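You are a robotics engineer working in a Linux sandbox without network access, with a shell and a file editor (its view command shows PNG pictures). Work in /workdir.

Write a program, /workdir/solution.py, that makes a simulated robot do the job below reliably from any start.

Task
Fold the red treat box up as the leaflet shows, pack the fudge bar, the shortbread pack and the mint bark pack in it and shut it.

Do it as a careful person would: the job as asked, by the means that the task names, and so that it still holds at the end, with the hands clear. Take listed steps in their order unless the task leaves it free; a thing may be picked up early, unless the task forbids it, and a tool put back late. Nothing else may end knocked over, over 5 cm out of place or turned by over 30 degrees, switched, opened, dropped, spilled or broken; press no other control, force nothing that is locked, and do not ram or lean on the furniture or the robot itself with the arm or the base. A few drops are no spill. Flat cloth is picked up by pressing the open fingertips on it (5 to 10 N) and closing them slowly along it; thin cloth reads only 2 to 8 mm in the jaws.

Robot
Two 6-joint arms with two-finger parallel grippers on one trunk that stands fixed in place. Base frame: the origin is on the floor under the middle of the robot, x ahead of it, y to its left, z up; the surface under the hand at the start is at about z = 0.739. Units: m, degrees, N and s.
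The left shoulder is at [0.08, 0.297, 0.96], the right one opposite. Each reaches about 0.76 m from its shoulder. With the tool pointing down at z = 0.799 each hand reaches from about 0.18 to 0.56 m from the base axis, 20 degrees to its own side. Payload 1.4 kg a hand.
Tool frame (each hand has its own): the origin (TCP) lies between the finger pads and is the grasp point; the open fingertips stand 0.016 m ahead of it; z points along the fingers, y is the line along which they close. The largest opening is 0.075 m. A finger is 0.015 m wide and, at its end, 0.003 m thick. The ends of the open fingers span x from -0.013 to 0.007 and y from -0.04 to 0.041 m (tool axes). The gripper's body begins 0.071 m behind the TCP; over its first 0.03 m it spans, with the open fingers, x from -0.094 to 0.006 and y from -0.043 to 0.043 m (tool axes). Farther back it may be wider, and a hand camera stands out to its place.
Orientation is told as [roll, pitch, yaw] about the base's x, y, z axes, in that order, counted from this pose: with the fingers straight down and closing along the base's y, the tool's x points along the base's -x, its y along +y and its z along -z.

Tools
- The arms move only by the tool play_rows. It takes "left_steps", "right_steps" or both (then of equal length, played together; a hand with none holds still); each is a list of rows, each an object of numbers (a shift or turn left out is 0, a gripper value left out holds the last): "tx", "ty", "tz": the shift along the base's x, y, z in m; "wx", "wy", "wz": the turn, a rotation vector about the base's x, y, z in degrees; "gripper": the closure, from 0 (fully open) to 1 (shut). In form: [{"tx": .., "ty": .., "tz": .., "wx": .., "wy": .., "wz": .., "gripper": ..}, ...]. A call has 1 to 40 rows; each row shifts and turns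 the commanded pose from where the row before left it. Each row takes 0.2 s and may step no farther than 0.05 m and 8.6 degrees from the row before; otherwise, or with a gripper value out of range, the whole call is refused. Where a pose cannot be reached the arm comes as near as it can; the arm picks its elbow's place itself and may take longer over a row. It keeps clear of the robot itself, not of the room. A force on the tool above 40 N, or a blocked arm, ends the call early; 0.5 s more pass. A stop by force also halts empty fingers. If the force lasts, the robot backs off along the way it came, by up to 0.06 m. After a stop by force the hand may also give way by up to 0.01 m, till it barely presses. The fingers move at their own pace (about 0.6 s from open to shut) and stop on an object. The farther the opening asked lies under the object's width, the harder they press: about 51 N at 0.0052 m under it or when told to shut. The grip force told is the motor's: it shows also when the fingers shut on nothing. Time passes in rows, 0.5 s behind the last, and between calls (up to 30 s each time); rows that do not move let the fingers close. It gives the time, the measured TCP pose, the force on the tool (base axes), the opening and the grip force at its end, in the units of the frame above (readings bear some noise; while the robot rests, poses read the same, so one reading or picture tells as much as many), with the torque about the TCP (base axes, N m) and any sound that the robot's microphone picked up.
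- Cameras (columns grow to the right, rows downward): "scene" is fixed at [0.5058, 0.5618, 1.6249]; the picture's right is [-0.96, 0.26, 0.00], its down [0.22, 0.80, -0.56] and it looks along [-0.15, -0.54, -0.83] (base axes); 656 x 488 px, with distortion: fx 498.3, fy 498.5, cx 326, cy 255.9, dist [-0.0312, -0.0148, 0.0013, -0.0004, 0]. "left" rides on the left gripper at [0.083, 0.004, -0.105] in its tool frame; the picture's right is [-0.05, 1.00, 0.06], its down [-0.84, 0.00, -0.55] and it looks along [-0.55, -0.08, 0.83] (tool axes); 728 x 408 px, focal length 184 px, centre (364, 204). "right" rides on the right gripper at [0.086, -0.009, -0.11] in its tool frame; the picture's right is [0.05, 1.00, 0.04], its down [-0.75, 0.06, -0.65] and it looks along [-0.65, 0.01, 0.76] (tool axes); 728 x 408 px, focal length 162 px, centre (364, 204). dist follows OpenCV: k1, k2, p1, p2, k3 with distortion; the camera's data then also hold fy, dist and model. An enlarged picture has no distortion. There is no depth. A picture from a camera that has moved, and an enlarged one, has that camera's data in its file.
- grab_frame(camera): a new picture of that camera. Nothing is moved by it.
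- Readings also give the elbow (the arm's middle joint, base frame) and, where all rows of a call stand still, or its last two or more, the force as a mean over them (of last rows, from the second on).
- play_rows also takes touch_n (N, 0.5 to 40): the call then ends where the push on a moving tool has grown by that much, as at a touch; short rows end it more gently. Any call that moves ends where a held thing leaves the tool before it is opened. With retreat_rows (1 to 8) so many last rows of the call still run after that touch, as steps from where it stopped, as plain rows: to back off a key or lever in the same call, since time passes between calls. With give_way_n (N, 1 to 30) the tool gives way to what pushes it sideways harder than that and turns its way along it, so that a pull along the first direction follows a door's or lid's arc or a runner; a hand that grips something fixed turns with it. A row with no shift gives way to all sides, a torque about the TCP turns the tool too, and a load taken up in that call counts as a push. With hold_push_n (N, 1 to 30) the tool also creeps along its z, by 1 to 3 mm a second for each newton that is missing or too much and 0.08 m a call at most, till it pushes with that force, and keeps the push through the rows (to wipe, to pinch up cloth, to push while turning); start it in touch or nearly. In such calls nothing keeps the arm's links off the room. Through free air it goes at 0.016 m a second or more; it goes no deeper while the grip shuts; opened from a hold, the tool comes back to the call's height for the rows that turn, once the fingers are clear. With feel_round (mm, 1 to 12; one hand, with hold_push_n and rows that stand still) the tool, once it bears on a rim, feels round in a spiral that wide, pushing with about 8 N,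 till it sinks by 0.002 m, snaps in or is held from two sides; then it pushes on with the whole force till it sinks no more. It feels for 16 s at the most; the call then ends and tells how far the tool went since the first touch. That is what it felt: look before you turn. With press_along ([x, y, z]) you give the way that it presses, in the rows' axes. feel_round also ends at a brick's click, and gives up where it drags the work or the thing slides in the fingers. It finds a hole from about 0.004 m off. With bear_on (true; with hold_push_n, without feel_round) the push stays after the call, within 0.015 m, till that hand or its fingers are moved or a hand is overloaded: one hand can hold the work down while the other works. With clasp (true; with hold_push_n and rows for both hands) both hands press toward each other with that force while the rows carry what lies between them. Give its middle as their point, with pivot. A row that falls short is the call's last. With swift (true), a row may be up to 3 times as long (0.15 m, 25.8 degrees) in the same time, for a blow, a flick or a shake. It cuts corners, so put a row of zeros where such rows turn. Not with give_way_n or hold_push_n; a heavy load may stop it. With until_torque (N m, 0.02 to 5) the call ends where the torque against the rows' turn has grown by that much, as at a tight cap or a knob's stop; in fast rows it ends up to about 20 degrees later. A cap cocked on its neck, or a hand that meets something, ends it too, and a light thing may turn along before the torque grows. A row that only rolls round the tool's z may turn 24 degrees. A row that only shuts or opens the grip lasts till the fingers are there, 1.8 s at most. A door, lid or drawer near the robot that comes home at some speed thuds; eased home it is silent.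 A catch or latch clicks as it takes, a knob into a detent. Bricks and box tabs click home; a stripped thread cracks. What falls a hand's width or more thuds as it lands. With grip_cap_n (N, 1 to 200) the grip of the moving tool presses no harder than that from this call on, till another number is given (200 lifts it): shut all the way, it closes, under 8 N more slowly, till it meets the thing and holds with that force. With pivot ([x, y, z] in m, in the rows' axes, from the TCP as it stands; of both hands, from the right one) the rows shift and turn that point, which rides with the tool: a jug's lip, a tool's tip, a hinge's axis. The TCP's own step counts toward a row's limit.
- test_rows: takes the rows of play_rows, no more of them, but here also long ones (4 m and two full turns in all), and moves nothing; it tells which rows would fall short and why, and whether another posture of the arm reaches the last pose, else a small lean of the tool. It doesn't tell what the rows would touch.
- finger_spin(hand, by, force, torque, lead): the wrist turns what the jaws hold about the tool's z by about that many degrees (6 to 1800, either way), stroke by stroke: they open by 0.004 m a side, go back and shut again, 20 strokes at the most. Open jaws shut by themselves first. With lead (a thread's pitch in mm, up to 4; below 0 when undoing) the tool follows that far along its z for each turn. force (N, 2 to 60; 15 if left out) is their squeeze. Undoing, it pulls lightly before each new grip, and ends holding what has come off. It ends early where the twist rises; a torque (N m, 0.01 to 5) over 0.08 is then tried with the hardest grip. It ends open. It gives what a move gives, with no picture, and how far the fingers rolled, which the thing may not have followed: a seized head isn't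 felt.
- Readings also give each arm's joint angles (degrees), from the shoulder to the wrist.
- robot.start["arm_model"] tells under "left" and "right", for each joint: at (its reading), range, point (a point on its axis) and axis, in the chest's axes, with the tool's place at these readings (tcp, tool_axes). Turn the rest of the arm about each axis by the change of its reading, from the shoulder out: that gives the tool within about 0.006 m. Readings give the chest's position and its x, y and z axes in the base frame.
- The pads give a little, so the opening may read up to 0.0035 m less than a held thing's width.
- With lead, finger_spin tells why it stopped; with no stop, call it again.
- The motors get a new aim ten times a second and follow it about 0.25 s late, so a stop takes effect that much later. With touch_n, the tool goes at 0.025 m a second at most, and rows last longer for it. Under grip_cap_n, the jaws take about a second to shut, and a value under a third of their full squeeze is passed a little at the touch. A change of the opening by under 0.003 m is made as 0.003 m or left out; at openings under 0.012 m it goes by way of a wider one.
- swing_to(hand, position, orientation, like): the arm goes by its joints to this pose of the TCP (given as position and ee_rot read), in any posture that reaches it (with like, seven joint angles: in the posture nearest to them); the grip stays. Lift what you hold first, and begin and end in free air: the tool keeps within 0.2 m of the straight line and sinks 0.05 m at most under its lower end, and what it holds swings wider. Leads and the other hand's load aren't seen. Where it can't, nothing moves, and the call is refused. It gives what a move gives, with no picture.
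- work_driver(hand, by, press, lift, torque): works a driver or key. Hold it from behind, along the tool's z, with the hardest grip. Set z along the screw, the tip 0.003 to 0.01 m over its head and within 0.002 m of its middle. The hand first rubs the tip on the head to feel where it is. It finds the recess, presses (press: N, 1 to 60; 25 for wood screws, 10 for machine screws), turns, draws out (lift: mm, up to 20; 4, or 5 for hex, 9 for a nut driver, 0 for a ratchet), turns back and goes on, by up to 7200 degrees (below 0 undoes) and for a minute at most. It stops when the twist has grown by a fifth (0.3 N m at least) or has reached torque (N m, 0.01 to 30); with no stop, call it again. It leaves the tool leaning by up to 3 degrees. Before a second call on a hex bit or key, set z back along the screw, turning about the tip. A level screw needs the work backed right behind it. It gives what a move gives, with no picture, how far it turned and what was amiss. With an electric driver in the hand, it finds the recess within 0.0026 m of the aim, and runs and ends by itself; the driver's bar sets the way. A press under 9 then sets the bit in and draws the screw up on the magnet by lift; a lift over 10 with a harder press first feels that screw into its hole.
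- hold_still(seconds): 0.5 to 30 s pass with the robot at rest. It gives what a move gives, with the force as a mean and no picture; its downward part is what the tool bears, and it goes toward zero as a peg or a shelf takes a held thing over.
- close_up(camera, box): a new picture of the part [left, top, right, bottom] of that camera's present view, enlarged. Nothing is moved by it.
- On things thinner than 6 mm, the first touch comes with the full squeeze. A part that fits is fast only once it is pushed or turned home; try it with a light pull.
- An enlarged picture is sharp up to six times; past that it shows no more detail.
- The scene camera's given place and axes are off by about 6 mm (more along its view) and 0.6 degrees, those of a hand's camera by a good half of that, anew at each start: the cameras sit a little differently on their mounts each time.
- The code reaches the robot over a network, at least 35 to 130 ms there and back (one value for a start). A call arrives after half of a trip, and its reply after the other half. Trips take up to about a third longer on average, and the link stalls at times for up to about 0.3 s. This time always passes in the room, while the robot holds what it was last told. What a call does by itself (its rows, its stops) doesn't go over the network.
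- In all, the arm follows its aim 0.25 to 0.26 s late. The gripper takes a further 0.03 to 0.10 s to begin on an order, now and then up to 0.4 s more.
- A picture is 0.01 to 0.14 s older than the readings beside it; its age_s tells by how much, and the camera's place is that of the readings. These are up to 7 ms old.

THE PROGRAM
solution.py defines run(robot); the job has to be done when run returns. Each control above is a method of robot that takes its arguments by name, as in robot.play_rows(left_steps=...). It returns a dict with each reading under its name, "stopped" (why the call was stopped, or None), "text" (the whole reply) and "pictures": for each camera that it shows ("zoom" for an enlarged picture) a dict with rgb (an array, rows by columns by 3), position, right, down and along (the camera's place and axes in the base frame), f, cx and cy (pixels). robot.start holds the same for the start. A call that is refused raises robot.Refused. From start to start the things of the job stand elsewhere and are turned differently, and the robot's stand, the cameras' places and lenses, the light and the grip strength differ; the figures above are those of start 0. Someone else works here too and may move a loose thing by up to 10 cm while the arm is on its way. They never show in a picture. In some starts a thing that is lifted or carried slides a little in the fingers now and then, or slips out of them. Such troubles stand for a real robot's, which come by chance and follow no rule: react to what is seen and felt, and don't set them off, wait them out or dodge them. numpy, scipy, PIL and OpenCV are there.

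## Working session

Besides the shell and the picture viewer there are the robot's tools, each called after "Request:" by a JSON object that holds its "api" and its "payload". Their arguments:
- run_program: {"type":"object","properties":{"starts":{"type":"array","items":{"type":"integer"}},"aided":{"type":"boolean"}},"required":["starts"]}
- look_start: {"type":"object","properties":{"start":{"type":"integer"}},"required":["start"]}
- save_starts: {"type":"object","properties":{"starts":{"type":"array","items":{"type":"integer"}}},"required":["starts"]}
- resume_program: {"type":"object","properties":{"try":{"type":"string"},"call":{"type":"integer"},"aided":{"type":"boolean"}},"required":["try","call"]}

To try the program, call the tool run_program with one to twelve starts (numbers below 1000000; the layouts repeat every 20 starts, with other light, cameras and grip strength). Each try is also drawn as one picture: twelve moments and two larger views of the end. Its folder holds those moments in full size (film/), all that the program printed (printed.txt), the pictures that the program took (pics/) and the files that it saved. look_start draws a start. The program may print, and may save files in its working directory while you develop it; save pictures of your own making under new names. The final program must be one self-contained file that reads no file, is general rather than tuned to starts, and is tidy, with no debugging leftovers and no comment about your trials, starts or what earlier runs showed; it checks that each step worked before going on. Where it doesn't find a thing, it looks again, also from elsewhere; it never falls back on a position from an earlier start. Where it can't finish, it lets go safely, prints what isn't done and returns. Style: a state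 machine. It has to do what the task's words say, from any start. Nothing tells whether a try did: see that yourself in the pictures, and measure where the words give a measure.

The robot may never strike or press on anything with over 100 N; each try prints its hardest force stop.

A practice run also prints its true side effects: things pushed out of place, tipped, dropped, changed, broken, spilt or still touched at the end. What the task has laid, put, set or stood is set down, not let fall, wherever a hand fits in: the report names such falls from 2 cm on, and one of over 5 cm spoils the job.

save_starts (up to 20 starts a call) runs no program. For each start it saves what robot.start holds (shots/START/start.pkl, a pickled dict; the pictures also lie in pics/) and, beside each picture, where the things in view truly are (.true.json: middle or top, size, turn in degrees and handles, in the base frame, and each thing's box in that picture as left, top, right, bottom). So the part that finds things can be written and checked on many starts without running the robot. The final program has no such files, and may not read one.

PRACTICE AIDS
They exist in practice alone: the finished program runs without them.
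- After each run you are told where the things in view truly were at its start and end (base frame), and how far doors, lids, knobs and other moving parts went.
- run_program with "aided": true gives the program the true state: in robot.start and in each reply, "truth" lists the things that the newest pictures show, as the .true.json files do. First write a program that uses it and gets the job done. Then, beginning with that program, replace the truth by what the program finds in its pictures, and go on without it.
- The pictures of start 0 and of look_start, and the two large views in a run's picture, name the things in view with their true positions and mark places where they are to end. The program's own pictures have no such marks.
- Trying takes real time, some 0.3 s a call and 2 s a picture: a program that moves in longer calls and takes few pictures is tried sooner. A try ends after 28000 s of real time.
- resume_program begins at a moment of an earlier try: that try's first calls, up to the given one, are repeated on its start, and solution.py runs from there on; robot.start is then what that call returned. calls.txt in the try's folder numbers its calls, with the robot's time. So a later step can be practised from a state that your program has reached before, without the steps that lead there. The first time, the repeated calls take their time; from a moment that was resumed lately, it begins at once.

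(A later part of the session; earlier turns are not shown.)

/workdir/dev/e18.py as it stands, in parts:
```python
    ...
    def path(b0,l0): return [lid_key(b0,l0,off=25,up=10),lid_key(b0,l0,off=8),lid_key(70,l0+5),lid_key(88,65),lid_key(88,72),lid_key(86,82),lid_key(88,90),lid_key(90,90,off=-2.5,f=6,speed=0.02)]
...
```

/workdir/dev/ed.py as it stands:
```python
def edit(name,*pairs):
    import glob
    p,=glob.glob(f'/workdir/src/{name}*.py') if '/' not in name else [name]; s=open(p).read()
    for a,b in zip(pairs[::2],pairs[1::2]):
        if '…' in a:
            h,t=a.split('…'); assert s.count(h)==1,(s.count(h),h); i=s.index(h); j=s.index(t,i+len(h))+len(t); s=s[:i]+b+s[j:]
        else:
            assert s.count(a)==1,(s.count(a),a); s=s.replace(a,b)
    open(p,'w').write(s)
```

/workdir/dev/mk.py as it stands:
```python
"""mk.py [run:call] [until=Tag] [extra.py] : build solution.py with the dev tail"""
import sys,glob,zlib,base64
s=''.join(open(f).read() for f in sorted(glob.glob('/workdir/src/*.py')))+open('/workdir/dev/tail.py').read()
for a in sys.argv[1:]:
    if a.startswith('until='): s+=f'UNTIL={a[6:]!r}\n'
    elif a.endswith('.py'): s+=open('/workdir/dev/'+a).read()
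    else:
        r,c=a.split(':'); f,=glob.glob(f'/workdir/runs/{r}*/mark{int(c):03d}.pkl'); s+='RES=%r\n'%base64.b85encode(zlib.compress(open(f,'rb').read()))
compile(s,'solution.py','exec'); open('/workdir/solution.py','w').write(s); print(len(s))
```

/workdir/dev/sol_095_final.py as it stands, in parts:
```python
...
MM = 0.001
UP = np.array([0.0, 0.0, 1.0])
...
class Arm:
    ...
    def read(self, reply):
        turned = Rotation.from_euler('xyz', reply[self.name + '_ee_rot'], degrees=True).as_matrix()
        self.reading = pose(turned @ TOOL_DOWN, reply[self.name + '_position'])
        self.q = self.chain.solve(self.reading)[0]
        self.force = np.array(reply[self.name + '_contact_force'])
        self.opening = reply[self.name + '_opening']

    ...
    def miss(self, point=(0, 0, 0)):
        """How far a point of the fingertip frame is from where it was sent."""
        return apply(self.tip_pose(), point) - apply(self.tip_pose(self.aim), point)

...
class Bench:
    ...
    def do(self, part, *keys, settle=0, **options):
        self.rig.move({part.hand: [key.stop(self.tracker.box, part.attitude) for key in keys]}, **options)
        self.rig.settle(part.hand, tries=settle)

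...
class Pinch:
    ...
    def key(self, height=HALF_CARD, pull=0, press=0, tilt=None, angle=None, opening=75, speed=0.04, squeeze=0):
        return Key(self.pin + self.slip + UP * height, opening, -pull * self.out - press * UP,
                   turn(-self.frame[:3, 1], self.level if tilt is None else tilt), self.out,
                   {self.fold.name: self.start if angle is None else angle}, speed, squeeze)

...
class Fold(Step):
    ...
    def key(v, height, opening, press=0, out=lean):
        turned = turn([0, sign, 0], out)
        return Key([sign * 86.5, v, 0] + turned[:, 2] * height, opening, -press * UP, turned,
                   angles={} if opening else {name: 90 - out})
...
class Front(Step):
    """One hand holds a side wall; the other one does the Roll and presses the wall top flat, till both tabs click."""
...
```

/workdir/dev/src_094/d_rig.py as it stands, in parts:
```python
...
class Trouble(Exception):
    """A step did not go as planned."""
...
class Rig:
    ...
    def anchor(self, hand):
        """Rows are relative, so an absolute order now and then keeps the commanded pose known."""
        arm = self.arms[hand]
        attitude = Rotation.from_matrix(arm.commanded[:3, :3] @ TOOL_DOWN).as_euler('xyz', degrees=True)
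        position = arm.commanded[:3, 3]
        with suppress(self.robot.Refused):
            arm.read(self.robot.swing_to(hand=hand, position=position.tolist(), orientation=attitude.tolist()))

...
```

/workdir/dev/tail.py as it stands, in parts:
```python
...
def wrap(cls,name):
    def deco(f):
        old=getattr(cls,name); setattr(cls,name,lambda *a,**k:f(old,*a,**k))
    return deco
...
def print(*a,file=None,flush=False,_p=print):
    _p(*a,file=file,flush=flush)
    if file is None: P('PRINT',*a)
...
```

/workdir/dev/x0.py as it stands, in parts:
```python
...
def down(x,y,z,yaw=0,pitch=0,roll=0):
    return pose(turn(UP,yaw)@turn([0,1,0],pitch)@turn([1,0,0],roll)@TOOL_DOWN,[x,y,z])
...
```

View /workdir/runs/095_start56/film.png

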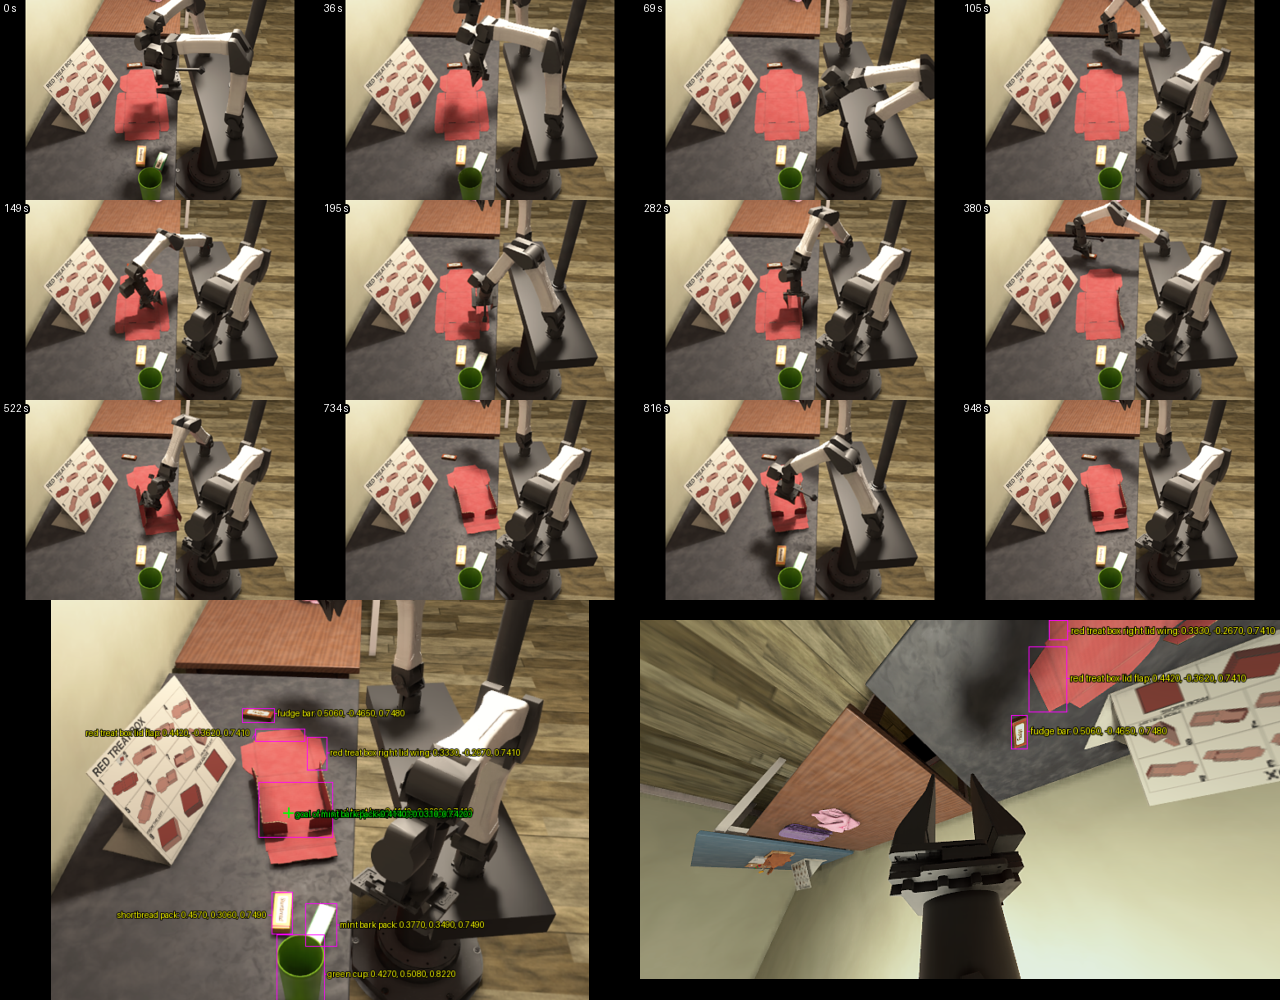

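```bash
cd /workdir && sed -n 95,317p src/f_eye.py
```

```text
        if min(len(card), len(table)) > 30:
            self.learn_colours(np.median(card, axis=0), commonest(table))
            self.adapted = True


class Fit(NamedTuple):
    """share: how many of the expected edge points were found where the fitted box has them."""
    share: float
    x: np.ndarray
    cov: np.ndarray
    expected: np.ndarray
    found: np.ndarray

    def shows(self, crease):
        n = CREASES.index(crease)
        found = self.found[RIM_MOVED_BY[self.expected, n]]
        return found.sum() > max(6, 0.55 * len(found)) and np.diag(self.cov)[Tracker.ANGLES][n] < math.radians(2.5) ** 2


class Tracker:
    """An iterated Kalman filter that fits the box, and the errors of arms and cameras, to edges in pictures."""
    PART = {'left': slice(0, 30), 'right': slice(30, 60), 'scene': slice(60, 66)}
    PLACE, ANGLES = slice(66, 70), slice(70, 84)
    FLEETING = np.r_[24:30, 54:60]
    SEARCHES = None, (0.13, range(-12, 13, 3)), (0.6, range(-90, 90, 4)), (0.6, range(90, 270, 4))

    def __init__(self, arms, height):
        self.arms = arms
        self.x = np.r_[Arm.ERROR_MEAN, Arm.ERROR_MEAN, np.zeros(6), 0.4, 0, height, 0, np.zeros(14)]
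        spread = np.r_[Arm.ERROR_SPREAD, Arm.ERROR_SPREAD, [0.008] * 3, [0.009] * 3, [0.01] * 18]
        self.cov = np.diag(spread ** 2)
        self.firm = {}
        for hand, arm in arms.items():
            arm.errors = self.x[self.PART[hand]]

    @property
    def box(self):
        return pose(spin(2, self.x[69]), self.x[66:69])

    @box.setter
    def box(self, T):
        self.x[[66, 67, 69]] = T[0, 3], T[1, 3], math.atan2(T[1, 0], T[0, 0])

    @property
    def angles(self):
        return dict(zip(CREASES, np.degrees(self.x[self.ANGLES]).tolist()))

    def expect(self, angles):
        self.x[self.ANGLES] = np.radians(list({**self.angles, **angles}.values()))

    def frames(self):
        return panel_frames(self.box, self.angles)

    def camera_pose(self, sight, change=0.0):
        errors = self.x[self.PART[sight.camera]] + change
        if sight.camera in self.arms:
            return self.arms[sight.camera].camera_pose(errors)
        return pose(rotvec_matrix(errors[3:]) @ sight.told[:3, :3], sight.told[:3, 3] + errors[:3])

    def tip_jacobian(self, hand, q):
        """How the fingertips' place against the box depends on the state, for a stack of joint angles."""
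        arm = self.arms[hand]
        jacobian = np.zeros((len(q), 3, len(self.x)))
        jacobian[..., 66:69] = -np.eye(3)
        for n, nudge in enumerate(np.eye(30)[:24] * 1e-4, self.PART[hand].start):
            jacobian[..., n] = (arm.wrist_pose(q, arm.errors + nudge) - arm.wrist_pose(q))[:, :3, 3] * 1e4
        return jacobian

    def tip_spread(self, hand, q):
        jacobian = self.tip_jacobian(hand, q)
        return ((jacobian @ self.cov) * jacobian).sum(axis=(1, 2))

    def touch(self, hand):
        """Learns from fingertips that are pressed on the card: they are at the height that they were sent to."""
        arm = self.arms[hand]
        row, miss = self.tip_jacobian(hand, arm.q[None])[0, 2], arm.miss()[2] + MM
        if abs(miss) < 0.008:
            gain = self.cov @ row / (row @ self.cov @ row + (1.3 * MM) ** 2)
            self.x -= gain * miss
            self.cov = self.cov - np.outer(gain, row @ self.cov)

    def locate(self, sights, reach, turns, cell=0.005):
        """Slides and turns the box's silhouette over the table, and puts the box where it fits best."""
        cells, more = 70, int(reach / cell)
        middle, frames = apply(self.box, [0, 0.075, 0]), self.frames()
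        scores = np.zeros((len(turns), 2 * more + 1, 2 * more + 1), np.float32)
        for sight in sights:
            origin = sight.pose[:3, 3]
            shape = cast(frames, origin, plane_grid(middle, cells, cell) - origin)
            shape -= cv2.GaussianBlur(shape, (0, 0), 4)
            evidence = sight.evidence(sight.project(plane_grid(middle, cells + more, cell)))
            for score, angle in zip(scores, turns):
                turned = cv2.warpAffine(shape, cv2.getRotationMatrix2D((cells, cells), -angle, 1), shape.shape)
                score += cv2.matchTemplate(evidence, turned, cv2.TM_CCORR)
        n, row, column = np.unravel_index(scores.argmax(), scores.shape)
        shift = np.array([column - more, row - more, 0]) * cell
        self.box = pose(None, shift) @ about(middle, UP, turns[n]) @ self.box

    def scan(self, sights, ranges):
        """Tries some creases at all angles in their ranges, and keeps those that best explain the pictures."""
        step = (2.0, 5.0, 12.0)[len(ranges) - 1]
        trials = np.array(list(itertools.product(*(np.arange(low, high + 1, step) for low, high in ranges.values()))))
        frames = [panel_frames(self.box, {**self.angles, **dict(zip(ranges, trial))}) for trial in trials]
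        swept = np.concatenate([rim_points(f)[moved_by(ranges)] for f in frames])
        scores = -240 * (((trials - [self.angles[name] for name in ranges]) / np.ptp(trials, axis=0)) ** 2).sum(axis=1)
        for sight in sights:
            pixels = sight.project(swept)
            seen = sight.inside(pixels)
            area = np.zeros(sight.cover.shape, np.uint8)
            if seen.sum() > 20:
                cv2.fillConvexPoly(area, cv2.convexHull(pixels[seen].astype(np.int32)), 1)
                pixels = np.argwhere(cv2.dilate(area, np.ones((7, 7))))[:, ::-1]
                stride = len(pixels) // 9000 + 1
                rays, evidence = sight.rays(pixels[::stride]), sight.evidence(pixels[::stride])
                scores += [stride * cast(f, sight.pose[:3, 3], rays) @ evidence for f in frames]
        self.expect(dict(zip(ranges, trials[scores.argmax()])))

    def edges(self, sight, frames, chosen, narrowing):
        """How far across the expected edges the real ones lie: Jacobian, offsets, pixel size, search range."""
        origin, points = sight.pose[:3, 3], rim_points(frames)
        pixels = sight.project(points)
        across = np.cross(unit(points - origin), (frames[RIM_PANEL, :3, :3] @ RIM_TANGENT[..., None])[..., 0])
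        broadside = np.linalg.norm(across, axis=1) > 0.25
        chosen = np.flatnonzero(chosen & sight.shows(pixels) & sight.inside(pixels, 6) & broadside)
        points, pixels, across = points[chosen], pixels[chosen], unit(across[chosen])
        way = sight.project(points + across * MM) - pixels
        size = MM / np.linalg.norm(way, axis=1)
        rays = (points - origin)[:, None] + (across * size[:, None])[:, None] * np.arange(-4, 4.1, 0.25)[:, None]
        slopes = np.diff(cast(frames, origin, rays), axis=1) @ EDGE_BLUR
        strong = (slopes[:, 4:-4] ** 2).sum(axis=1) > 0.1
        if not strong.any():
            return np.zeros((0, len(self.x) + 4))
        chosen, points, pixels, across, way, size, slopes = (
            values[strong] for values in (chosen, points, pixels, across, way, size, slopes))

        jacobian = np.zeros((len(points), len(self.x)))
        jacobian[:, self.PART[sight.camera]] = -np.c_[across, np.cross(points - origin, across)] @ sight.response
        jacobian[:, self.PLACE] = np.c_[across, np.cross(points - frames[0, :3, 3], across)[:, 2]]
        for n, (T, name) in enumerate(zip(frames[1:], CREASES)):
            hinge, axis = apply(T, np.r_[PANELS[name][1], 0] * MM), T[:3, :3] @ PANELS[name][2]
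            jacobian[:, self.ANGLES.start + n] = RIM_MOVED_BY[chosen, n] * (np.cross(points - hinge, across) @ axis)

        spread = np.sqrt(((jacobian @ self.cov) * jacobian).sum(axis=1)) / size
        ranges = np.maximum(np.minimum(2.5 * spread, 36) * narrowing, 2.5)
        steps = np.arange(-int(2 * ranges.max()) - 8.5, int(2 * ranges.max()) + 9) / 2
        lines = pixels[:, None] + unit(way)[:, None] * steps[:, None]
        real = np.diff(sample(sight.cover, lines), axis=1) * sight.shows(lines)[:, 1:]
        match = np.einsum('nsk,nk->ns', np.lib.stride_tricks.sliding_window_view(real, 17, axis=1), slopes)
        match /= (slopes ** 2).sum(axis=1, keepdims=True)
        offsets = (np.arange(match.shape[1]) - match.shape[1] // 2) / 2
        scores = np.minimum(match, 0.6 + 0.1 * match) - 0.5 * (offsets / ranges[:, None]) ** 2
        best = scores[:, 1:-1].argmax(axis=1) + 1
        before, peak, after = (match[np.arange(len(best)), best + n] for n in (-1, 0, 1))
        vertex = (after - before) / np.maximum(4 * (2 * peak - before - after), 1e-6)
        offset = offsets[best] + np.clip(vertex, -0.7, 0.7)
        return np.c_[jacobian, np.where(peak > 0.3, offset, np.nan) * size, size, ranges * size, chosen]

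    def refine(self, sights, leave_out=(), rounds=6):
        """Returns the new covariance, and for all expected edge points their index and whether they were found."""
        chosen = ~moved_by(leave_out)
        prior, known = self.x.copy(), np.linalg.inv(self.cov)
        for n in range(rounds):
            frames = self.frames()
            rows = np.concatenate([self.edges(sight, frames, chosen, 0.55 ** n) for sight in sights])
            found = np.isfinite(rows[:, -4])
            jacobian, (offset, size, ranges, _) = rows[found, :-4], rows[found, -4:].T
            noise = np.hypot(0.22 * ranges, 0.3 * MM)
            step, miss = np.zeros(len(self.x)), 0.3 * offset
            for _ in range(5):
                weighted = jacobian.T / (4 * (noise ** 2 + miss ** 2) * (1 + (miss / noise / 3) ** 2))
                normal = known + weighted @ jacobian
                step = np.linalg.solve(normal, weighted @ offset + known @ (prior - self.x))
                miss = offset - jacobian @ step
            self.x += step
            for sight in sights:
                sight.pose = self.camera_pose(sight)
        found[found] = np.abs(miss) < size + 0.7 * MM
        self.miss = miss / size  # DEV
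        return np.linalg.inv(normal), rows[:, -1].astype(int), found

    def renew(self, places, spread):
        self.cov[places, :] = self.cov[:, places] = 0
        self.cov[places, places] = np.square(spread)

    def fit(self, sights, doubts, search, drift):
        """Fits the box from where it is expected, or from where a coarse search puts it."""
        for sight in sights:
            sight.pose = self.camera_pose(sight)
        if search:
            self.locate(sights, *search)
        for sight in sights:
            sight.adapt(self.frames())
        doubted = [name for ranges in doubts for name in ranges]
        bent = [abs(angle) > 1.5 or name in doubted for name, angle in self.angles.items()]
        self.x[self.ANGLES] *= bent
        self.expect(self.firm)
        spreads = np.select([[name in self.firm for name in CREASES], bent], [1, 4], 0.05)
        self.renew(self.FLEETING, np.tile(Arm.ERROR_SPREAD[24:], 2))
        self.cov[[66, 67, 69], [66, 67, 69]] += np.square([drift, drift, 4 * drift])
        self.renew(np.r_[self.ANGLES], np.radians(spreads))
        if doubts:
            self.refine(sights, doubted, 4)
            for ranges in doubts:
                self.scan(sights, ranges)
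        cov, expected, found = self.refine(sights)
        return Fit(found.sum() / (len(found) + 10), self.x.copy(), cov, expected, found)

    def observe(self, sights, doubts=(), lost=False, drift=0.005):
        """Takes over the best fit, if the pictures bear it out. doubts: ranges of creases that have changed."""
        x, cov, fits = self.x.copy(), self.cov, []
        for search in self.SEARCHES[2 * lost:]:
            self.x[:], self.cov = x, cov.copy()
            fits.append(self.fit(sights, doubts, search, 0.005 if search else drift))
            if fits[-1].share > 0.82 and not lost:
                break
        best = max(fits, key=lambda fit: fit.share)
        self.fits = fits  # DEV
        self.x[:], self.cov = (best.x, best.cov) if best.share > 0.6 else (x, cov)
        for sight in sights:
            sight.pose = self.camera_pose(sight)
        self.rest = self.x[self.FLEETING].copy()  # DEV
        self.x[self.FLEETING] = 0
        return best if best.share > 0.6 else None
```

```bash
cd /workdir && cat > dev/fronts.py <<'E'
import glob,re,os,sys
for d in sorted(glob.glob('/workdir/runs/'+sys.argv[1]+'*')):
    f=d+'/out.txt'
    if not os.path.exists(f): continue
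    L=open(f).read().split('\n')
    for i,l in enumerate(L):
        if re.match(r'ACT \d+ t\d+ Front',l):
            seg=[s for s in L[i+1:i+14] if s.startswith('do')][3:3+int(sys.argv[2])]
            print(os.path.basename(d)[1:].replace('start',''),' | '.join(re.sub(r'B\(.*?\)','B',s[7:])[:62] for s in seg))
E
python3 dev/fronts.py '0[89]' 2
```

```text
81_0 L(51 -206 1) e(1 -1 1) F(0 -4 2) | L(52 -99 83) e(2 -1 0) F(2 -3 -4) top=18 front=70 inner=19 fe-
81_3 L(51 -204 0) e(1 0 0) F(0 1 -3) | L(54 -99 82) e(4 -1 -1) F(0 -3 -3) B front=69 top=10 be-=-2 in
81_5 R(-50 -205 -1) e(0 -1 -1) F(-2 0 3) | R(-53 -98 83) e(-3 0 0) F(-3 -3 -2) front=71 top=10 inner=28
81_7 R(-48 -204 0) e(2 0 0) F(0 -1 3) | R(-53 -98 82) e(-3 0 0) F(0 -4 -3) front=72 top=8 inner=30
86_10 L(51 -204 0) e(1 -1 0) F(5 1 4) | L(52 -98 82) e(2 0 -1) F(0 -4 -3) B front=73 top=8 inner=28 fe
86_13 R(-51 -204 -1) e(-1 0 -1) F(-6 2 4) | R(-52 -97 83) e(-2 0 0) F(0 -4 -3) front=70 top=15 inner=24 fe
86_2 L(50 -205 1) e(0 -1 1) F(0 -2 4) | L(50 -98 83) e(0 0 0) F(1 -3 -2) top=8 front=71 inner=30 fe-=8
86_4 L(49 -204 0) e(-1 0 0) F(5 1 1) | L(52 -97 83) e(2 0 0) F(2 -4 -3) inner=24 top=18 front=69 fe-=
86_6 L(51 -204 0) e(1 0 0) F(-1 -4 5) | L(51 -97 82) e(1 1 -1) F(0 -4 -3) inner=29 top=8 front=73 fe-=
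86_9 L(50 -205 1) e(0 -1 1) F(0 -2 6) | L(51 -97 82) e(1 1 -1) F(1 -3 -4) inner=28 top=8 front=74 fe-=
87_2 L(50 -204 -1) e(0 0 -1) F(-6 -4 -1) | L(51 -98 83) e(1 0 0) F(1 -3 -2) inner=29 top=10 front=71 fe-=
88_11 R(-50 -205 -1) e(0 -1 -1) F(-4 -1 5) | R(-53 -98 83) e(-3 0 0) F(-1 -3 -3) front=74 top=9 inner=26 fe
88_12 R(-51 -204 0) e(-1 0 0) F(-3 0 -1) | R(-52 -96 82) e(-2 2 0) F(-1 -2 -3) inner=16 top=25 front=70
88_14 L(51 -206 1) e(1 -2 1) F(4 -4 6) | L(51 -98 82) e(1 0 -1) F(0 -4 -3) B front=70 top=17 inner=21 f
88_15 R(-50 -204 0) e(0 0 0) F(-3 0 4) | R(-54 -98 82) e(-4 -1 -1) F(-1 -3 -4) front=72 top=9 inner=27 
88_16 L(52 -205 1) e(1 -1 2) F(3 -3 7) | L(54 -100 82) e(4 -2 -1) F(0 -3 -3) front=71 top=8 inner=27
88_17 L(48 -203 0) e(-2 1 0) F(4 -1 2) | L(54 -96 83) e(4 1 1) F(2 -3 -2) B front=72 inner=24 top=9 fe-
88_18 L(53 -204 0) e(3 0 0) F(5 0 5) | L(53 -97 83) e(3 1 0) F(4 -4 0) inner=29 top=8 front=73 fe-=87
90_15 R(-50 -204 0) e(0 0 0) F(-6 1 5) | R(-53 -98 83) e(-3 0 0) F(0 -3 -4) B inner=26 top=9 front=72 f
93_48 R(-49 -204 -1) e(1 0 -1) F(1 -1 -4) | R(-51 -95 85) e(-1 2 2) F(-5 -7 1) inner=30 top=10 front=71 fe
93_49 L(51 -205 1) e(1 -1 1) F(5 -2 6) | L(52 -98 82) e(2 -1 -1) F(0 -3 -3) inner=22 top=14 front=73 fe
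93_63 L(50 -204 1) e(0 -1 1) F(4 -1 6) | L(52 -98 82) e(2 0 -1) F(0 -3 -3) front=74 top=8 inner=25 fe-=
93_68 R(-49 -203 0) e(1 0 0) F(4 -1 -3) | R(-51 -97 84) e(-1 1 1) F(-7 -5 2) inner=17 front=74 top=14
95_49 L(50 -205 1) e(0 -1 1) F(-5 -6 4) | L(52 -98 82) e(2 0 -1) F(0 -4 -4) B inner=28 top=8 front=74 fe
95_51 R(-51 -205 0) e(-1 -2 0) F(-6 -1 6) | R(-52 -98 82) e(-2 0 0) F(-1 -4 -2) front=72 top=10 inner=28 f
95_52 R(-51 -204 1) e(-1 0 1) F(-3 0 5) | R(-51 -98 83) e(-1 0 0) F(-2 -3 -3) inner=26 top=8 front=74 fe
95_53 R(-49 -204 -1) e(1 0 -1) F(-3 0 4) | R(-51 -97 83) e(-1 1 0) F(1 -3 -3) top=10 front=72 inner=28 fe
95_54 L(51 -205 1) e(1 -1 1) F(2 0 5) | L(50 -98 83) e(0 0 0) F(-7 -5 -1) B front=69 top=22 inner=19
95_55 R(-52 -204 0) e(-2 0 0) F(-7 -1 4) | R(-54 -98 82) e(-4 -1 -1) F(0 -3 -3) front=69 top=23 inner=16
95_56 L(53 -205 3) e(3 -1 3) F(5 -8 14) | L(49 -192 6) e(0 0 0) F(0 0 1) B
95_57 L(51 -205 1) e(1 -1 1) F(1 -3 4) | L(54 -98 83) e(4 -1 0) F(-1 -3 -3) front=70 inner=25 top=14 fe
95_58 L(51 -203 0) e(1 1 0) F(4 1 4) | L(52 -98 83) e(2 0 0) F(5 -4 1) top=8 front=72 inner=30
95_63 L(49 -205 1) e(-1 -1 1) F(-4 -3 5) | L(50 -97 82) e(0 0 -1) F(0 -3 -4) front=72 top=19 inner=16
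```

```bash
cd /workdir && sed -n 76,134p src/c_arm.py && cat > /tmp/e.py <<'E'
from ed import edit
edit('d', '''            for hand, arm in self.arms.items():
                arm.read(self.reply)
                if hand in steps:
                    arm.commanded = arm.reading if cut else before[hand]
            if not cut:
                rows = rows[reached[-1] + 1:]
            elif 'left the tool' in text and not carrying:
                for hand in steps:
                    self.anchor(hand)
…                raise Trouble('a hand fell short of its path')
''', '''            for hand, arm in self.arms.items():
                arm.read(self.reply)
                if hand in steps:
                    arm.commanded = arm.reading if cut else before[hand]
                elif self.reply['stopped']:
                    self.anchor(hand)
            if not cut:
                rows = rows[reached[-1] + 1:]
            elif 'left the tool' in text and not carrying:
                for hand in steps:
                    self.anchor(hand)
                row = re.search(r'stopped in row (\\d+)', text)
                rows = rows[reached[min(int(row[1]), len(reached)) - 1 if row else -1]:]
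            else:
                for hand in steps:
                    self.arms[hand].aim, self.arms[hand].push = self.arms[hand].q, np.zeros(6)
                raise Trouble('a hand fell short of its path')
''')
edit('i', '''        if self.clicked:
            return [{'front': (40, 96)}]
        return [{'front': (0, 96), 'top': (0, 96), 'inner': (0, 96)}]
''','''        if self.clicked:
            return [{'front': (40, 96)}]
        return [{'front': (0, 96)}, {'front': (0, 96), 'top': (0, 96), 'inner': (0, 96)}, {'inner': (0, 110)}]
''')
E
dev/py /tmp/e.py; grep -n "elif self.reply" -B6 -A14 src/d_rig.py; python3 dev/mk.py 095_start56:377 until=be-
```

```text
        self.mount = inverse(self.reading) @ View(start['pictures'][name]).told

    def read(self, reply):
        turned = Rotation.from_euler('xyz', reply[self.name + '_ee_rot'], degrees=True).as_matrix()
        self.reading = pose(turned @ TOOL_DOWN, reply[self.name + '_position'])
        self.q = self.chain.solve(self.reading)[0]
        self.force = np.array(reply[self.name + '_contact_force'])
        self.opening = reply[self.name + '_opening']

    def gravity_torque(self, q):
        tool, points, axes = self.chain.axes(q)
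        centres = self.MASS_SHARES @ points
        centres[..., 5, :] = apply(tool, [-0.04, 0, -0.075])
        outward = np.triu(np.ones((6, 6))) * self.WEIGHTS
        lever = outward @ centres - points * outward.sum(axis=1)[:, None]
        return lever[..., 0] * axes[..., 1] - lever[..., 1] * axes[..., 0]

    def push_torque(self, q, push):
        """Joint torques for a push: a force and where it acts in the fingertip frame."""
        tool, points, axes = self.chain.axes(q)
        contact = apply(tool, [0, 0, TIP]) + (tool[..., :3, :3] @ push[..., 3:, None])[..., 0]
        return (np.cross(axes, contact[..., None, :] - points) * push[..., None, :3]).sum(axis=-1)

    def strain(self, q, push):
        """How far the joints must be sent beyond q for a push."""
        return self.push_torque(q, push) / self.STIFFNESS

    def loaded(self):
        """The joint readings less what the links give under the present push."""
        return self.q - self.push_torque(self.q, self.push) * self.ERROR_MEAN[12:18]

    def lag(self, q):
        return self.FRICTION_LAG + self.LAG_PER_NM * np.abs(self.gravity_torque(q))

    def wrist_pose(self, q, errors=None):
        e = self.errors if errors is None else errors
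        bent = self.chain.forward(q + e[6:12] + e[12:18] * self.gravity_torque(q))
        shoulder = self.chain.root - 0.041 * UP
        tilt = rotvec_matrix(e[3:6])
        return pose(tilt, shoulder - tilt @ shoulder + e[:3]) @ bent @ pose(rotvec_matrix(e[27:30]), e[24:27])

    def camera_pose(self, errors=None):
        e = self.errors if errors is None else errors
        shifted = pose(rotvec_matrix(e[21:24]) @ self.mount[:3, :3], self.mount[:3, 3] + e[18:21])
        return self.wrist_pose(self.loaded(), e) @ shifted

    def tip_pose(self, q=None):
        return self.wrist_pose(self.loaded() if q is None else q) @ pose(None, [0, 0, TIP])

    def miss(self, point=(0, 0, 0)):
        """How far a point of the fingertip frame is from where it was sent."""
        return apply(self.tip_pose(), point) - apply(self.tip_pose(self.aim), point)

    def joints_for(self, target):
        """Joint readings at which the fingertips are truly at the target, and their room."""
        q, room = self.chain.solve(target @ pose(None, [0, 0, -TIP]))
        for _ in range(3):
            q, room = self.chain.solve(target @ inverse(self.tip_pose(q)) @ self.chain.forward(q))
        return q, room
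106-            if extra: P('NOTE', [e[:150] for e in extra])  # DEV
107-            cut = self.reply['stopped'] or 'out of reach' in text
108-            for hand, arm in self.arms.items():
109-                arm.read(self.reply)
110-                if hand in steps:
111-                    arm.commanded = arm.reading if cut else before[hand]
112:                elif self.reply['stopped']:
113-                    self.anchor(hand)
114-            if not cut:
115-                rows = rows[reached[-1] + 1:]
116-            elif 'left the tool' in text and not carrying:
117-                for hand in steps:
118-                    self.anchor(hand)
119-                row = re.search(r'stopped in row (\d+)', text)
120-                rows = rows[reached[min(int(row[1]), len(reached)) - 1 if row else -1]:]
121-            else:
122-                for hand in steps:
123-                    self.arms[hand].aim, self.arms[hand].push = self.arms[hand].q, np.zeros(6)
124-                raise Trouble('a hand fell short of its path')
125-
126-    def settle(self, hand, within=0.0015, tries=4):
201987
```

Request:
{"api": "resume_program", "payload": {"try": "095_start56", "call": 377, "aided": true}}

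```text
start 56: the program ran to its end; ended at 878 s after 74 calls; force stops 0; side effects: none; picture: runs/096_start56/film.png
truly, at the start (base frame, m): red treat box middle [0.444, 0.017, 0.741], turned 178.0 degrees; fudge bar middle [0.472, -0.37, 0.748], turned -177.0 degrees; red treat box inside top [0.444, 0.015, 0.742], turned 178.0 degrees; shortbread pack middle [0.457, 0.306, 0.749], turned 84.0 degrees; mint bark pack middle [0.377, 0.349, 0.749], turned -115.0 degrees; red treat box right back ear middle [0.33, -0.096, 0.741], turned to 0.0 degrees (shut 90.0, open 0.0); red treat box right side middle [0.333, 0.02, 0.741], turned to 0.0 degrees (shut 90.0, open 0.0); red treat box back wall middle [0.441, -0.1, 0.741], turned to -0.0 degrees (shut 90.0, open 0.0); red treat box right front ear middle [0.336, 0.137, 0.741], turned to -0.0 degrees (shut 90.0, open 0.0); red treat box right lid wing middle [0.337, -0.211, 0.741], turned to 0.0 degrees (shut 90.0, open 0.0); red treat box lid middle [0.438, -0.211, 0.741], turned to 0.0 degrees (shut 90.0, open 0.0); red treat box front wall middle [0.447, 0.133, 0.741], turned to -0.0 degrees (shut 90.0, open 0.0); red treat box wall top middle [0.448, 0.161, 0.741], turned to -0.0 degrees (shut 90.0, open 0.0); red treat box inner wall middle [0.449, 0.188, 0.741], turned to 0.0 degrees (shut 90.0, open 0.0); red treat box left back ear middle [0.552, -0.102, 0.741], turned to 0.0 degrees (shut 90.0, open 0.0); red treat box left side middle [0.555, 0.014, 0.741], turned to 0.0 degrees (shut 90.0, open 0.0)
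truly, at the end (base frame, m): red treat box middle [0.378, -0.043, 0.741], turned -173.0 degrees; fudge bar middle [0.506, -0.465, 0.748], turned 160.0 degrees; red treat box inside top [0.379, -0.045, 0.742], turned -173.0 degrees; shortbread pack middle [0.457, 0.306, 0.749], turned 84.0 degrees; mint bark pack middle [0.377, 0.349, 0.749], turned -115.0 degrees; red treat box right back ear middle [0.33, -0.138, 0.766], turned to 91.1 degrees (shut 90.0, open 0.0); red treat box back wall middle [0.392, -0.159, 0.741], turned to -0.0 degrees (shut 90.0, open 0.0); red treat box right side middle [0.292, -0.054, 0.765], turned to 89.1 degrees (shut 90.0, open 0.0); red treat box lid middle [0.406, -0.269, 0.741], turned to 0.0 degrees (shut 90.0, open 0.0); red treat box right lid wing middle [0.306, -0.285, 0.741], turned to 1.0 degrees (shut 90.0, open 0.0); red treat box left back ear middle [0.483, -0.147, 0.765], turned to -9.0 degrees (shut 90.0, open 0.0); red treat box left side middle [0.465, -0.033, 0.765], turned to 89.2 degrees (shut 90.0, open 0.0); red treat box left lid wing middle [0.506, -0.26, 0.741], turned to 0.0 degrees (shut 90.0, open 0.0); red treat box wall top middle [0.368, 0.044, 0.79], turned to 88.4 degrees (shut 90.0, open 0.0); red treat box inner wall middle [0.368, 0.041, 0.766], turned to 90.8 degrees (shut 90.0, open 0.0); red treat box front wall middle [0.367, 0.048, 0.765], turned to 89.4 degrees (shut 90.0, open 0.0)
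truly, parts that move: red treat box right back ear turns from 90 (shut) to 0 (open) degrees: 0 at the start, -36.4 to 172 on the way, 91.1 at the end; red treat box right side turns from 90 (shut) to 0 (open) degrees: 0 at the start, 0 to 150.7 on the way, 89.1 at the end; red treat box back wall turns from 90 (shut) to 0 (open) degrees: -0 at the start, -0.1 to 0.5 on the way, -0 at the end; red treat box right front ear turns from 90 (shut) to 0 (open) degrees: -0 at the start, -36 to 167.8 on the way, 89.6 at the end; red treat box right lid wing turns from 90 (shut) to 0 (open) degrees: 0 at the start, 0 to 1 on the way, 1 at the end; red treat box lid turns from 90 (shut) to 0 (open) degrees: 0 at the start, -0.1 to 0.1 on the way, 0 at the end; red treat box front wall turns from 90 (shut) to 0 (open) degrees: -0 at the start, -0.1 to 90.6 on the way, 89.4 at the end; red treat box wall top turns from 90 (shut) to 0 (open) degrees: -0 at the start, -0 to 90.1 on the way, 88.4 at the end
```

```bash
cd /workdir && python3 dev/fronts.py 096 2; cat > /tmp/e.py <<'E'
from ed import edit
edit('i', '''        bench.do(work, *roll.rise)
''','''        table_higher = 1.5 * max(bench.arms[work.hand].miss()[2] / MM - 1, 0) * UP
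        bench.do(work, *[key._replace(at=key.at + table_higher) for key in (roll.down[1], *roll.rise)])
''')
E
dev/py /tmp/e.py; cat > dev/x1.py <<'E'
@wrap(Bench,'do')
def _(old,b,part,*keys,**k):
    roll=part.role.stroke
    if isinstance(roll,Roll):
        if keys[0] is roll.down[1]:
            b.n=b.__dict__.get('n',0)+1
        if b.n==1 and len(keys)>4:
            old(b,part,*[x._replace(at=x.at*[1,1,0]-6*UP) for x in keys[:2]]); raise Trouble('test 1')
        if b.n==2 and keys[0] is roll.over[0]: raise Trouble('test 2')
        if b.n==3 and keys[0] is roll.over[-1]: raise Trouble('test 3')
    old(b,part,*keys,**k)
Front.tries=6
E
python3 dev/mk.py 095_start56:377 until=be+ dev/x1.py
```

```text
96_56 L(52 -205 3) e(2 -1 3) F(6 -9 18) inner=10 | L(51 -98 83) e(1 -1 0) F(5 -6 1) front=75 top=8 inner=27Traceback (most recent call last):
  File "/workdir/dev/mk.py", line 6, in <module>
    elif a.endswith('.py'): s+=open('/workdir/dev/'+a).read()
                               ~~~~^^^^^^^^^^^^^^^^^^^
FileNotFoundError: [Errno 2] No such file or directory: '/workdir/dev/dev/x1.py'
```

Request:
{"api": "resume_program", "payload": {"try": "095_start56", "call": 377, "aided": true}}

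```text
start 56: the program ran to its end; ended at 948 s after 114 calls; force stops 1, the hardest at 40 N; side effects: none; picture: runs/097_start56/film.png
truly, at the start (base frame, m): red treat box middle [0.444, 0.017, 0.741], turned 178.0 degrees; fudge bar middle [0.472, -0.37, 0.748], turned -177.0 degrees; red treat box inside top [0.444, 0.015, 0.742], turned 178.0 degrees; shortbread pack middle [0.457, 0.306, 0.749], turned 84.0 degrees; mint bark pack middle [0.377, 0.349, 0.749], turned -115.0 degrees; red treat box right back ear middle [0.33, -0.096, 0.741], turned to 0.0 degrees (shut 90.0, open 0.0); red treat box right side middle [0.333, 0.02, 0.741], turned to 0.0 degrees (shut 90.0, open 0.0); red treat box back wall middle [0.441, -0.1, 0.741], turned to -0.0 degrees (shut 90.0, open 0.0); red treat box right front ear middle [0.336, 0.137, 0.741], turned to -0.0 degrees (shut 90.0, open 0.0); red treat box right lid wing middle [0.337, -0.211, 0.741], turned to 0.0 degrees (shut 90.0, open 0.0); red treat box lid middle [0.438, -0.211, 0.741], turned to 0.0 degrees (shut 90.0, open 0.0); red treat box front wall middle [0.447, 0.133, 0.741], turned to -0.0 degrees (shut 90.0, open 0.0); red treat box wall top middle [0.448, 0.161, 0.741], turned to -0.0 degrees (shut 90.0, open 0.0); red treat box inner wall middle [0.449, 0.188, 0.741], turned to 0.0 degrees (shut 90.0, open 0.0); red treat box left back ear middle [0.552, -0.102, 0.741], turned to 0.0 degrees (shut 90.0, open 0.0); red treat box left side middle [0.555, 0.014, 0.741], turned to 0.0 degrees (shut 90.0, open 0.0)
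truly, at the end (base frame, m): red treat box middle [0.377, -0.053, 0.741], turned -174.0 degrees; fudge bar middle [0.506, -0.465, 0.748], turned 160.0 degrees; red treat box inside top [0.377, -0.055, 0.742], turned -174.0 degrees; shortbread pack middle [0.457, 0.306, 0.749], turned 84.0 degrees; mint bark pack middle [0.377, 0.349, 0.749], turned -115.0 degrees; red treat box right back ear middle [0.327, -0.146, 0.766], turned to 91.3 degrees (shut 90.0, open 0.0); red treat box back wall middle [0.389, -0.169, 0.741], turned to -0.0 degrees (shut 90.0, open 0.0); red treat box right side middle [0.29, -0.062, 0.765], turned to 89.1 degrees (shut 90.0, open 0.0); red treat box right lid wing middle [0.301, -0.293, 0.741], turned to 0.9 degrees (shut 90.0, open 0.0); red treat box lid middle [0.401, -0.279, 0.741], turned to 0.0 degrees (shut 90.0, open 0.0); red treat box left back ear middle [0.48, -0.158, 0.765], turned to -9.0 degrees (shut 90.0, open 0.0); red treat box left side middle [0.463, -0.044, 0.765], turned to 89.2 degrees (shut 90.0, open 0.0); red treat box left lid wing middle [0.502, -0.271, 0.741], turned to 0.0 degrees (shut 90.0, open 0.0); red treat box wall top middle [0.367, 0.035, 0.79], turned to 88.3 degrees (shut 90.0, open 0.0); red treat box inner wall middle [0.367, 0.031, 0.766], turned to 90.8 degrees (shut 90.0, open 0.0); red treat box front wall middle [0.367, 0.038, 0.765], turned to 89.4 degrees (shut 90.0, open 0.0)
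truly, parts that move: red treat box right back ear turns from 90 (shut) to 0 (open) degrees: 0 at the start, -12.9 to 172 on the way, 91.3 at the end; red treat box right side turns from 90 (shut) to 0 (open) degrees: 0 at the start, 0 to 90.2 on the way, 89.1 at the end; red treat box back wall turns from 90 (shut) to 0 (open) degrees: -0 at the start, -0.1 to 0.5 on the way, -0 at the end; red treat box right front ear turns from 90 (shut) to 0 (open) degrees: -0 at the start, -0 to 90.1 on the way, 89.6 at the end; red treat box right lid wing turns from 90 (shut) to 0 (open) degrees: 0 at the start, 0 to 0.9 on the way, 0.9 at the end; red treat box lid turns from 90 (shut) to 0 (open) degrees: 0 at the start, 0 to 0.1 on the way, 0 at the end; red treat box front wall turns from 90 (shut) to 0 (open) degrees: -0 at the start, -0 to 90.6 on the way, 89.4 at the end; red treat box wall top turns from 90 (shut) to 0 (open) degrees: -0 at the start, -0 to 90.1 on the way, 88.3 at the end
Setback in act: a hand fell short of its path.
```

```bash
cd /workdir && grep -v '^why' runs/097_start56/out.txt | cut -c1-200 | head -26; grep -n "table_higher" src/i_steps.py; python3 dev/mk.py 095_start56:377 until=be+ x1.py
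```

```text
MARK 377 Front:_
ACT 377 t750 Front:_ L(-69 -88 115)z(0 0 -100)x(100 0 0)-4 R(88 75 24)z(0 -26 -97)x(0 -97 26)-0
look 383 sr 0.92 (381 -39 -174) 0s
do 386 R(88 73 24) e(0 -2 0) F(-3 1 -4) o22/0 B(382 -42 -173) be+=-13 side+=87 fe+=88 side-=88 be-=-9 fe-=87
do 387 R(89 74 24) e(1 -1 0) F(-2 0 0) o2/56 be+=-0
do 388 R(89 74 23) e(1 -1 -1) F(0 1 14) o2/56
look 392 sl 0.88 (381 -39 -173) be+~-11/-0* 0s
do 395 L(52 -205 3) e(2 -1 3) F(3 -9 15) inner=10
NOTE ['stopped in row 4 (left hand): the force on the tool passed its limit at 40 N (the readings are from after the stop); the commanded pose is now the mea']
do 397 L(49 -192 6) e(0 0 0) F(0 0 1) B(382 -47 -173)
PRINT Setback in act: a hand fell short of its path.
look 405 sl 0.90 (382 -48 -174) front~0/0 top~-0/1* inner~12/12* 2s
ACT 405 t789 Front:_ L(-69 -88 115)z(0 0 -100)x(100 0 0)-6 R(88 75 24)z(0 -26 -97)x(0 97 -26)-1
look 411 sr 0.90 (381 -48 -174) 0s
do 414 R(88 76 23) e(0 1 -1) F(-1 -1 -3) o23/0 B(383 -51 -174) be+=-8
do 415 R(89 76 23) e(1 1 -1) F(-3 -3 0) o2/56
do 416 R(89 76 22) e(1 1 -2) F(0 -1 14) o2/56
look 420 sl 0.87 (381 -49 -174) inner~17/12 0s
do 423 L(52 -205 3) e(2 -1 3) F(3 -8 14)
do 424 L(51 -97 83) e(1 0 0) F(6 -6 1) front=76 top=7 inner=25
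do 425 R(88 76 23) e(1 1 -1) F(4 0 12) o2/56 side+=90
do 426 L(47 -78 81) e(-3 -1 0) F(5 -7 2) front=90 fe-=90
do 427 L(48 -88 72) e(-2 8 7) F(6 -3 4) o54/0 top=13 inner=34
do 428 L(50 -81 61) e(0 8 5) F(6 -3 5) o57/1 top=23 inner=42
do 429 L(49 -77 46) e(-1 6 2) F(6 -4 6) o57/1 top=28 inner=63
do 430 L(49 -78 35) e(-1 1 -1) F(7 -4 5) o50/1 inner=86
338:        table_higher = 1.5 * max(bench.arms[work.hand].miss()[2] / MM - 1, 0) * UP
339:        bench.do(work, *[key._replace(at=key.at + table_higher) for key in (roll.down[1], *roll.rise)])
202639
```

```bash
cd /workdir && cat dev/x1.py && wc -l src/*.py solution.py && ls runs | tail -5
```

```text
@wrap(Bench,'do')
def _(old,b,part,*keys,**k):
    roll=part.role.stroke
    if isinstance(roll,Roll):
        if keys[0] is roll.down[1]:
            b.n=b.__dict__.get('n',0)+1
        if b.n==1 and len(keys)>4:
            old(b,part,*[x._replace(at=x.at*[1,1,0]-6*UP) for x in keys[:2]]); raise Trouble('test 1')
        if b.n==2 and keys[0] is roll.over[0]: raise Trouble('test 2')
        if b.n==3 and keys[0] is roll.over[-1]: raise Trouble('test 3')
    old(b,part,*keys,**k)
Front.tries=6
   160 src/a_kin.py
   151 src/b_box.py
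   134 src/c_arm.py
   135 src/d_rig.py
   288 src/e_plan.py
   317 src/f_eye.py
   168 src/g_room.py
   215 src/h_bench.py
   866 src/i_steps.py
   222 src/j_job.py
  2781 solution.py
  5437 total
095_start57
095_start58
095_start63
096_start56
097_start56
```

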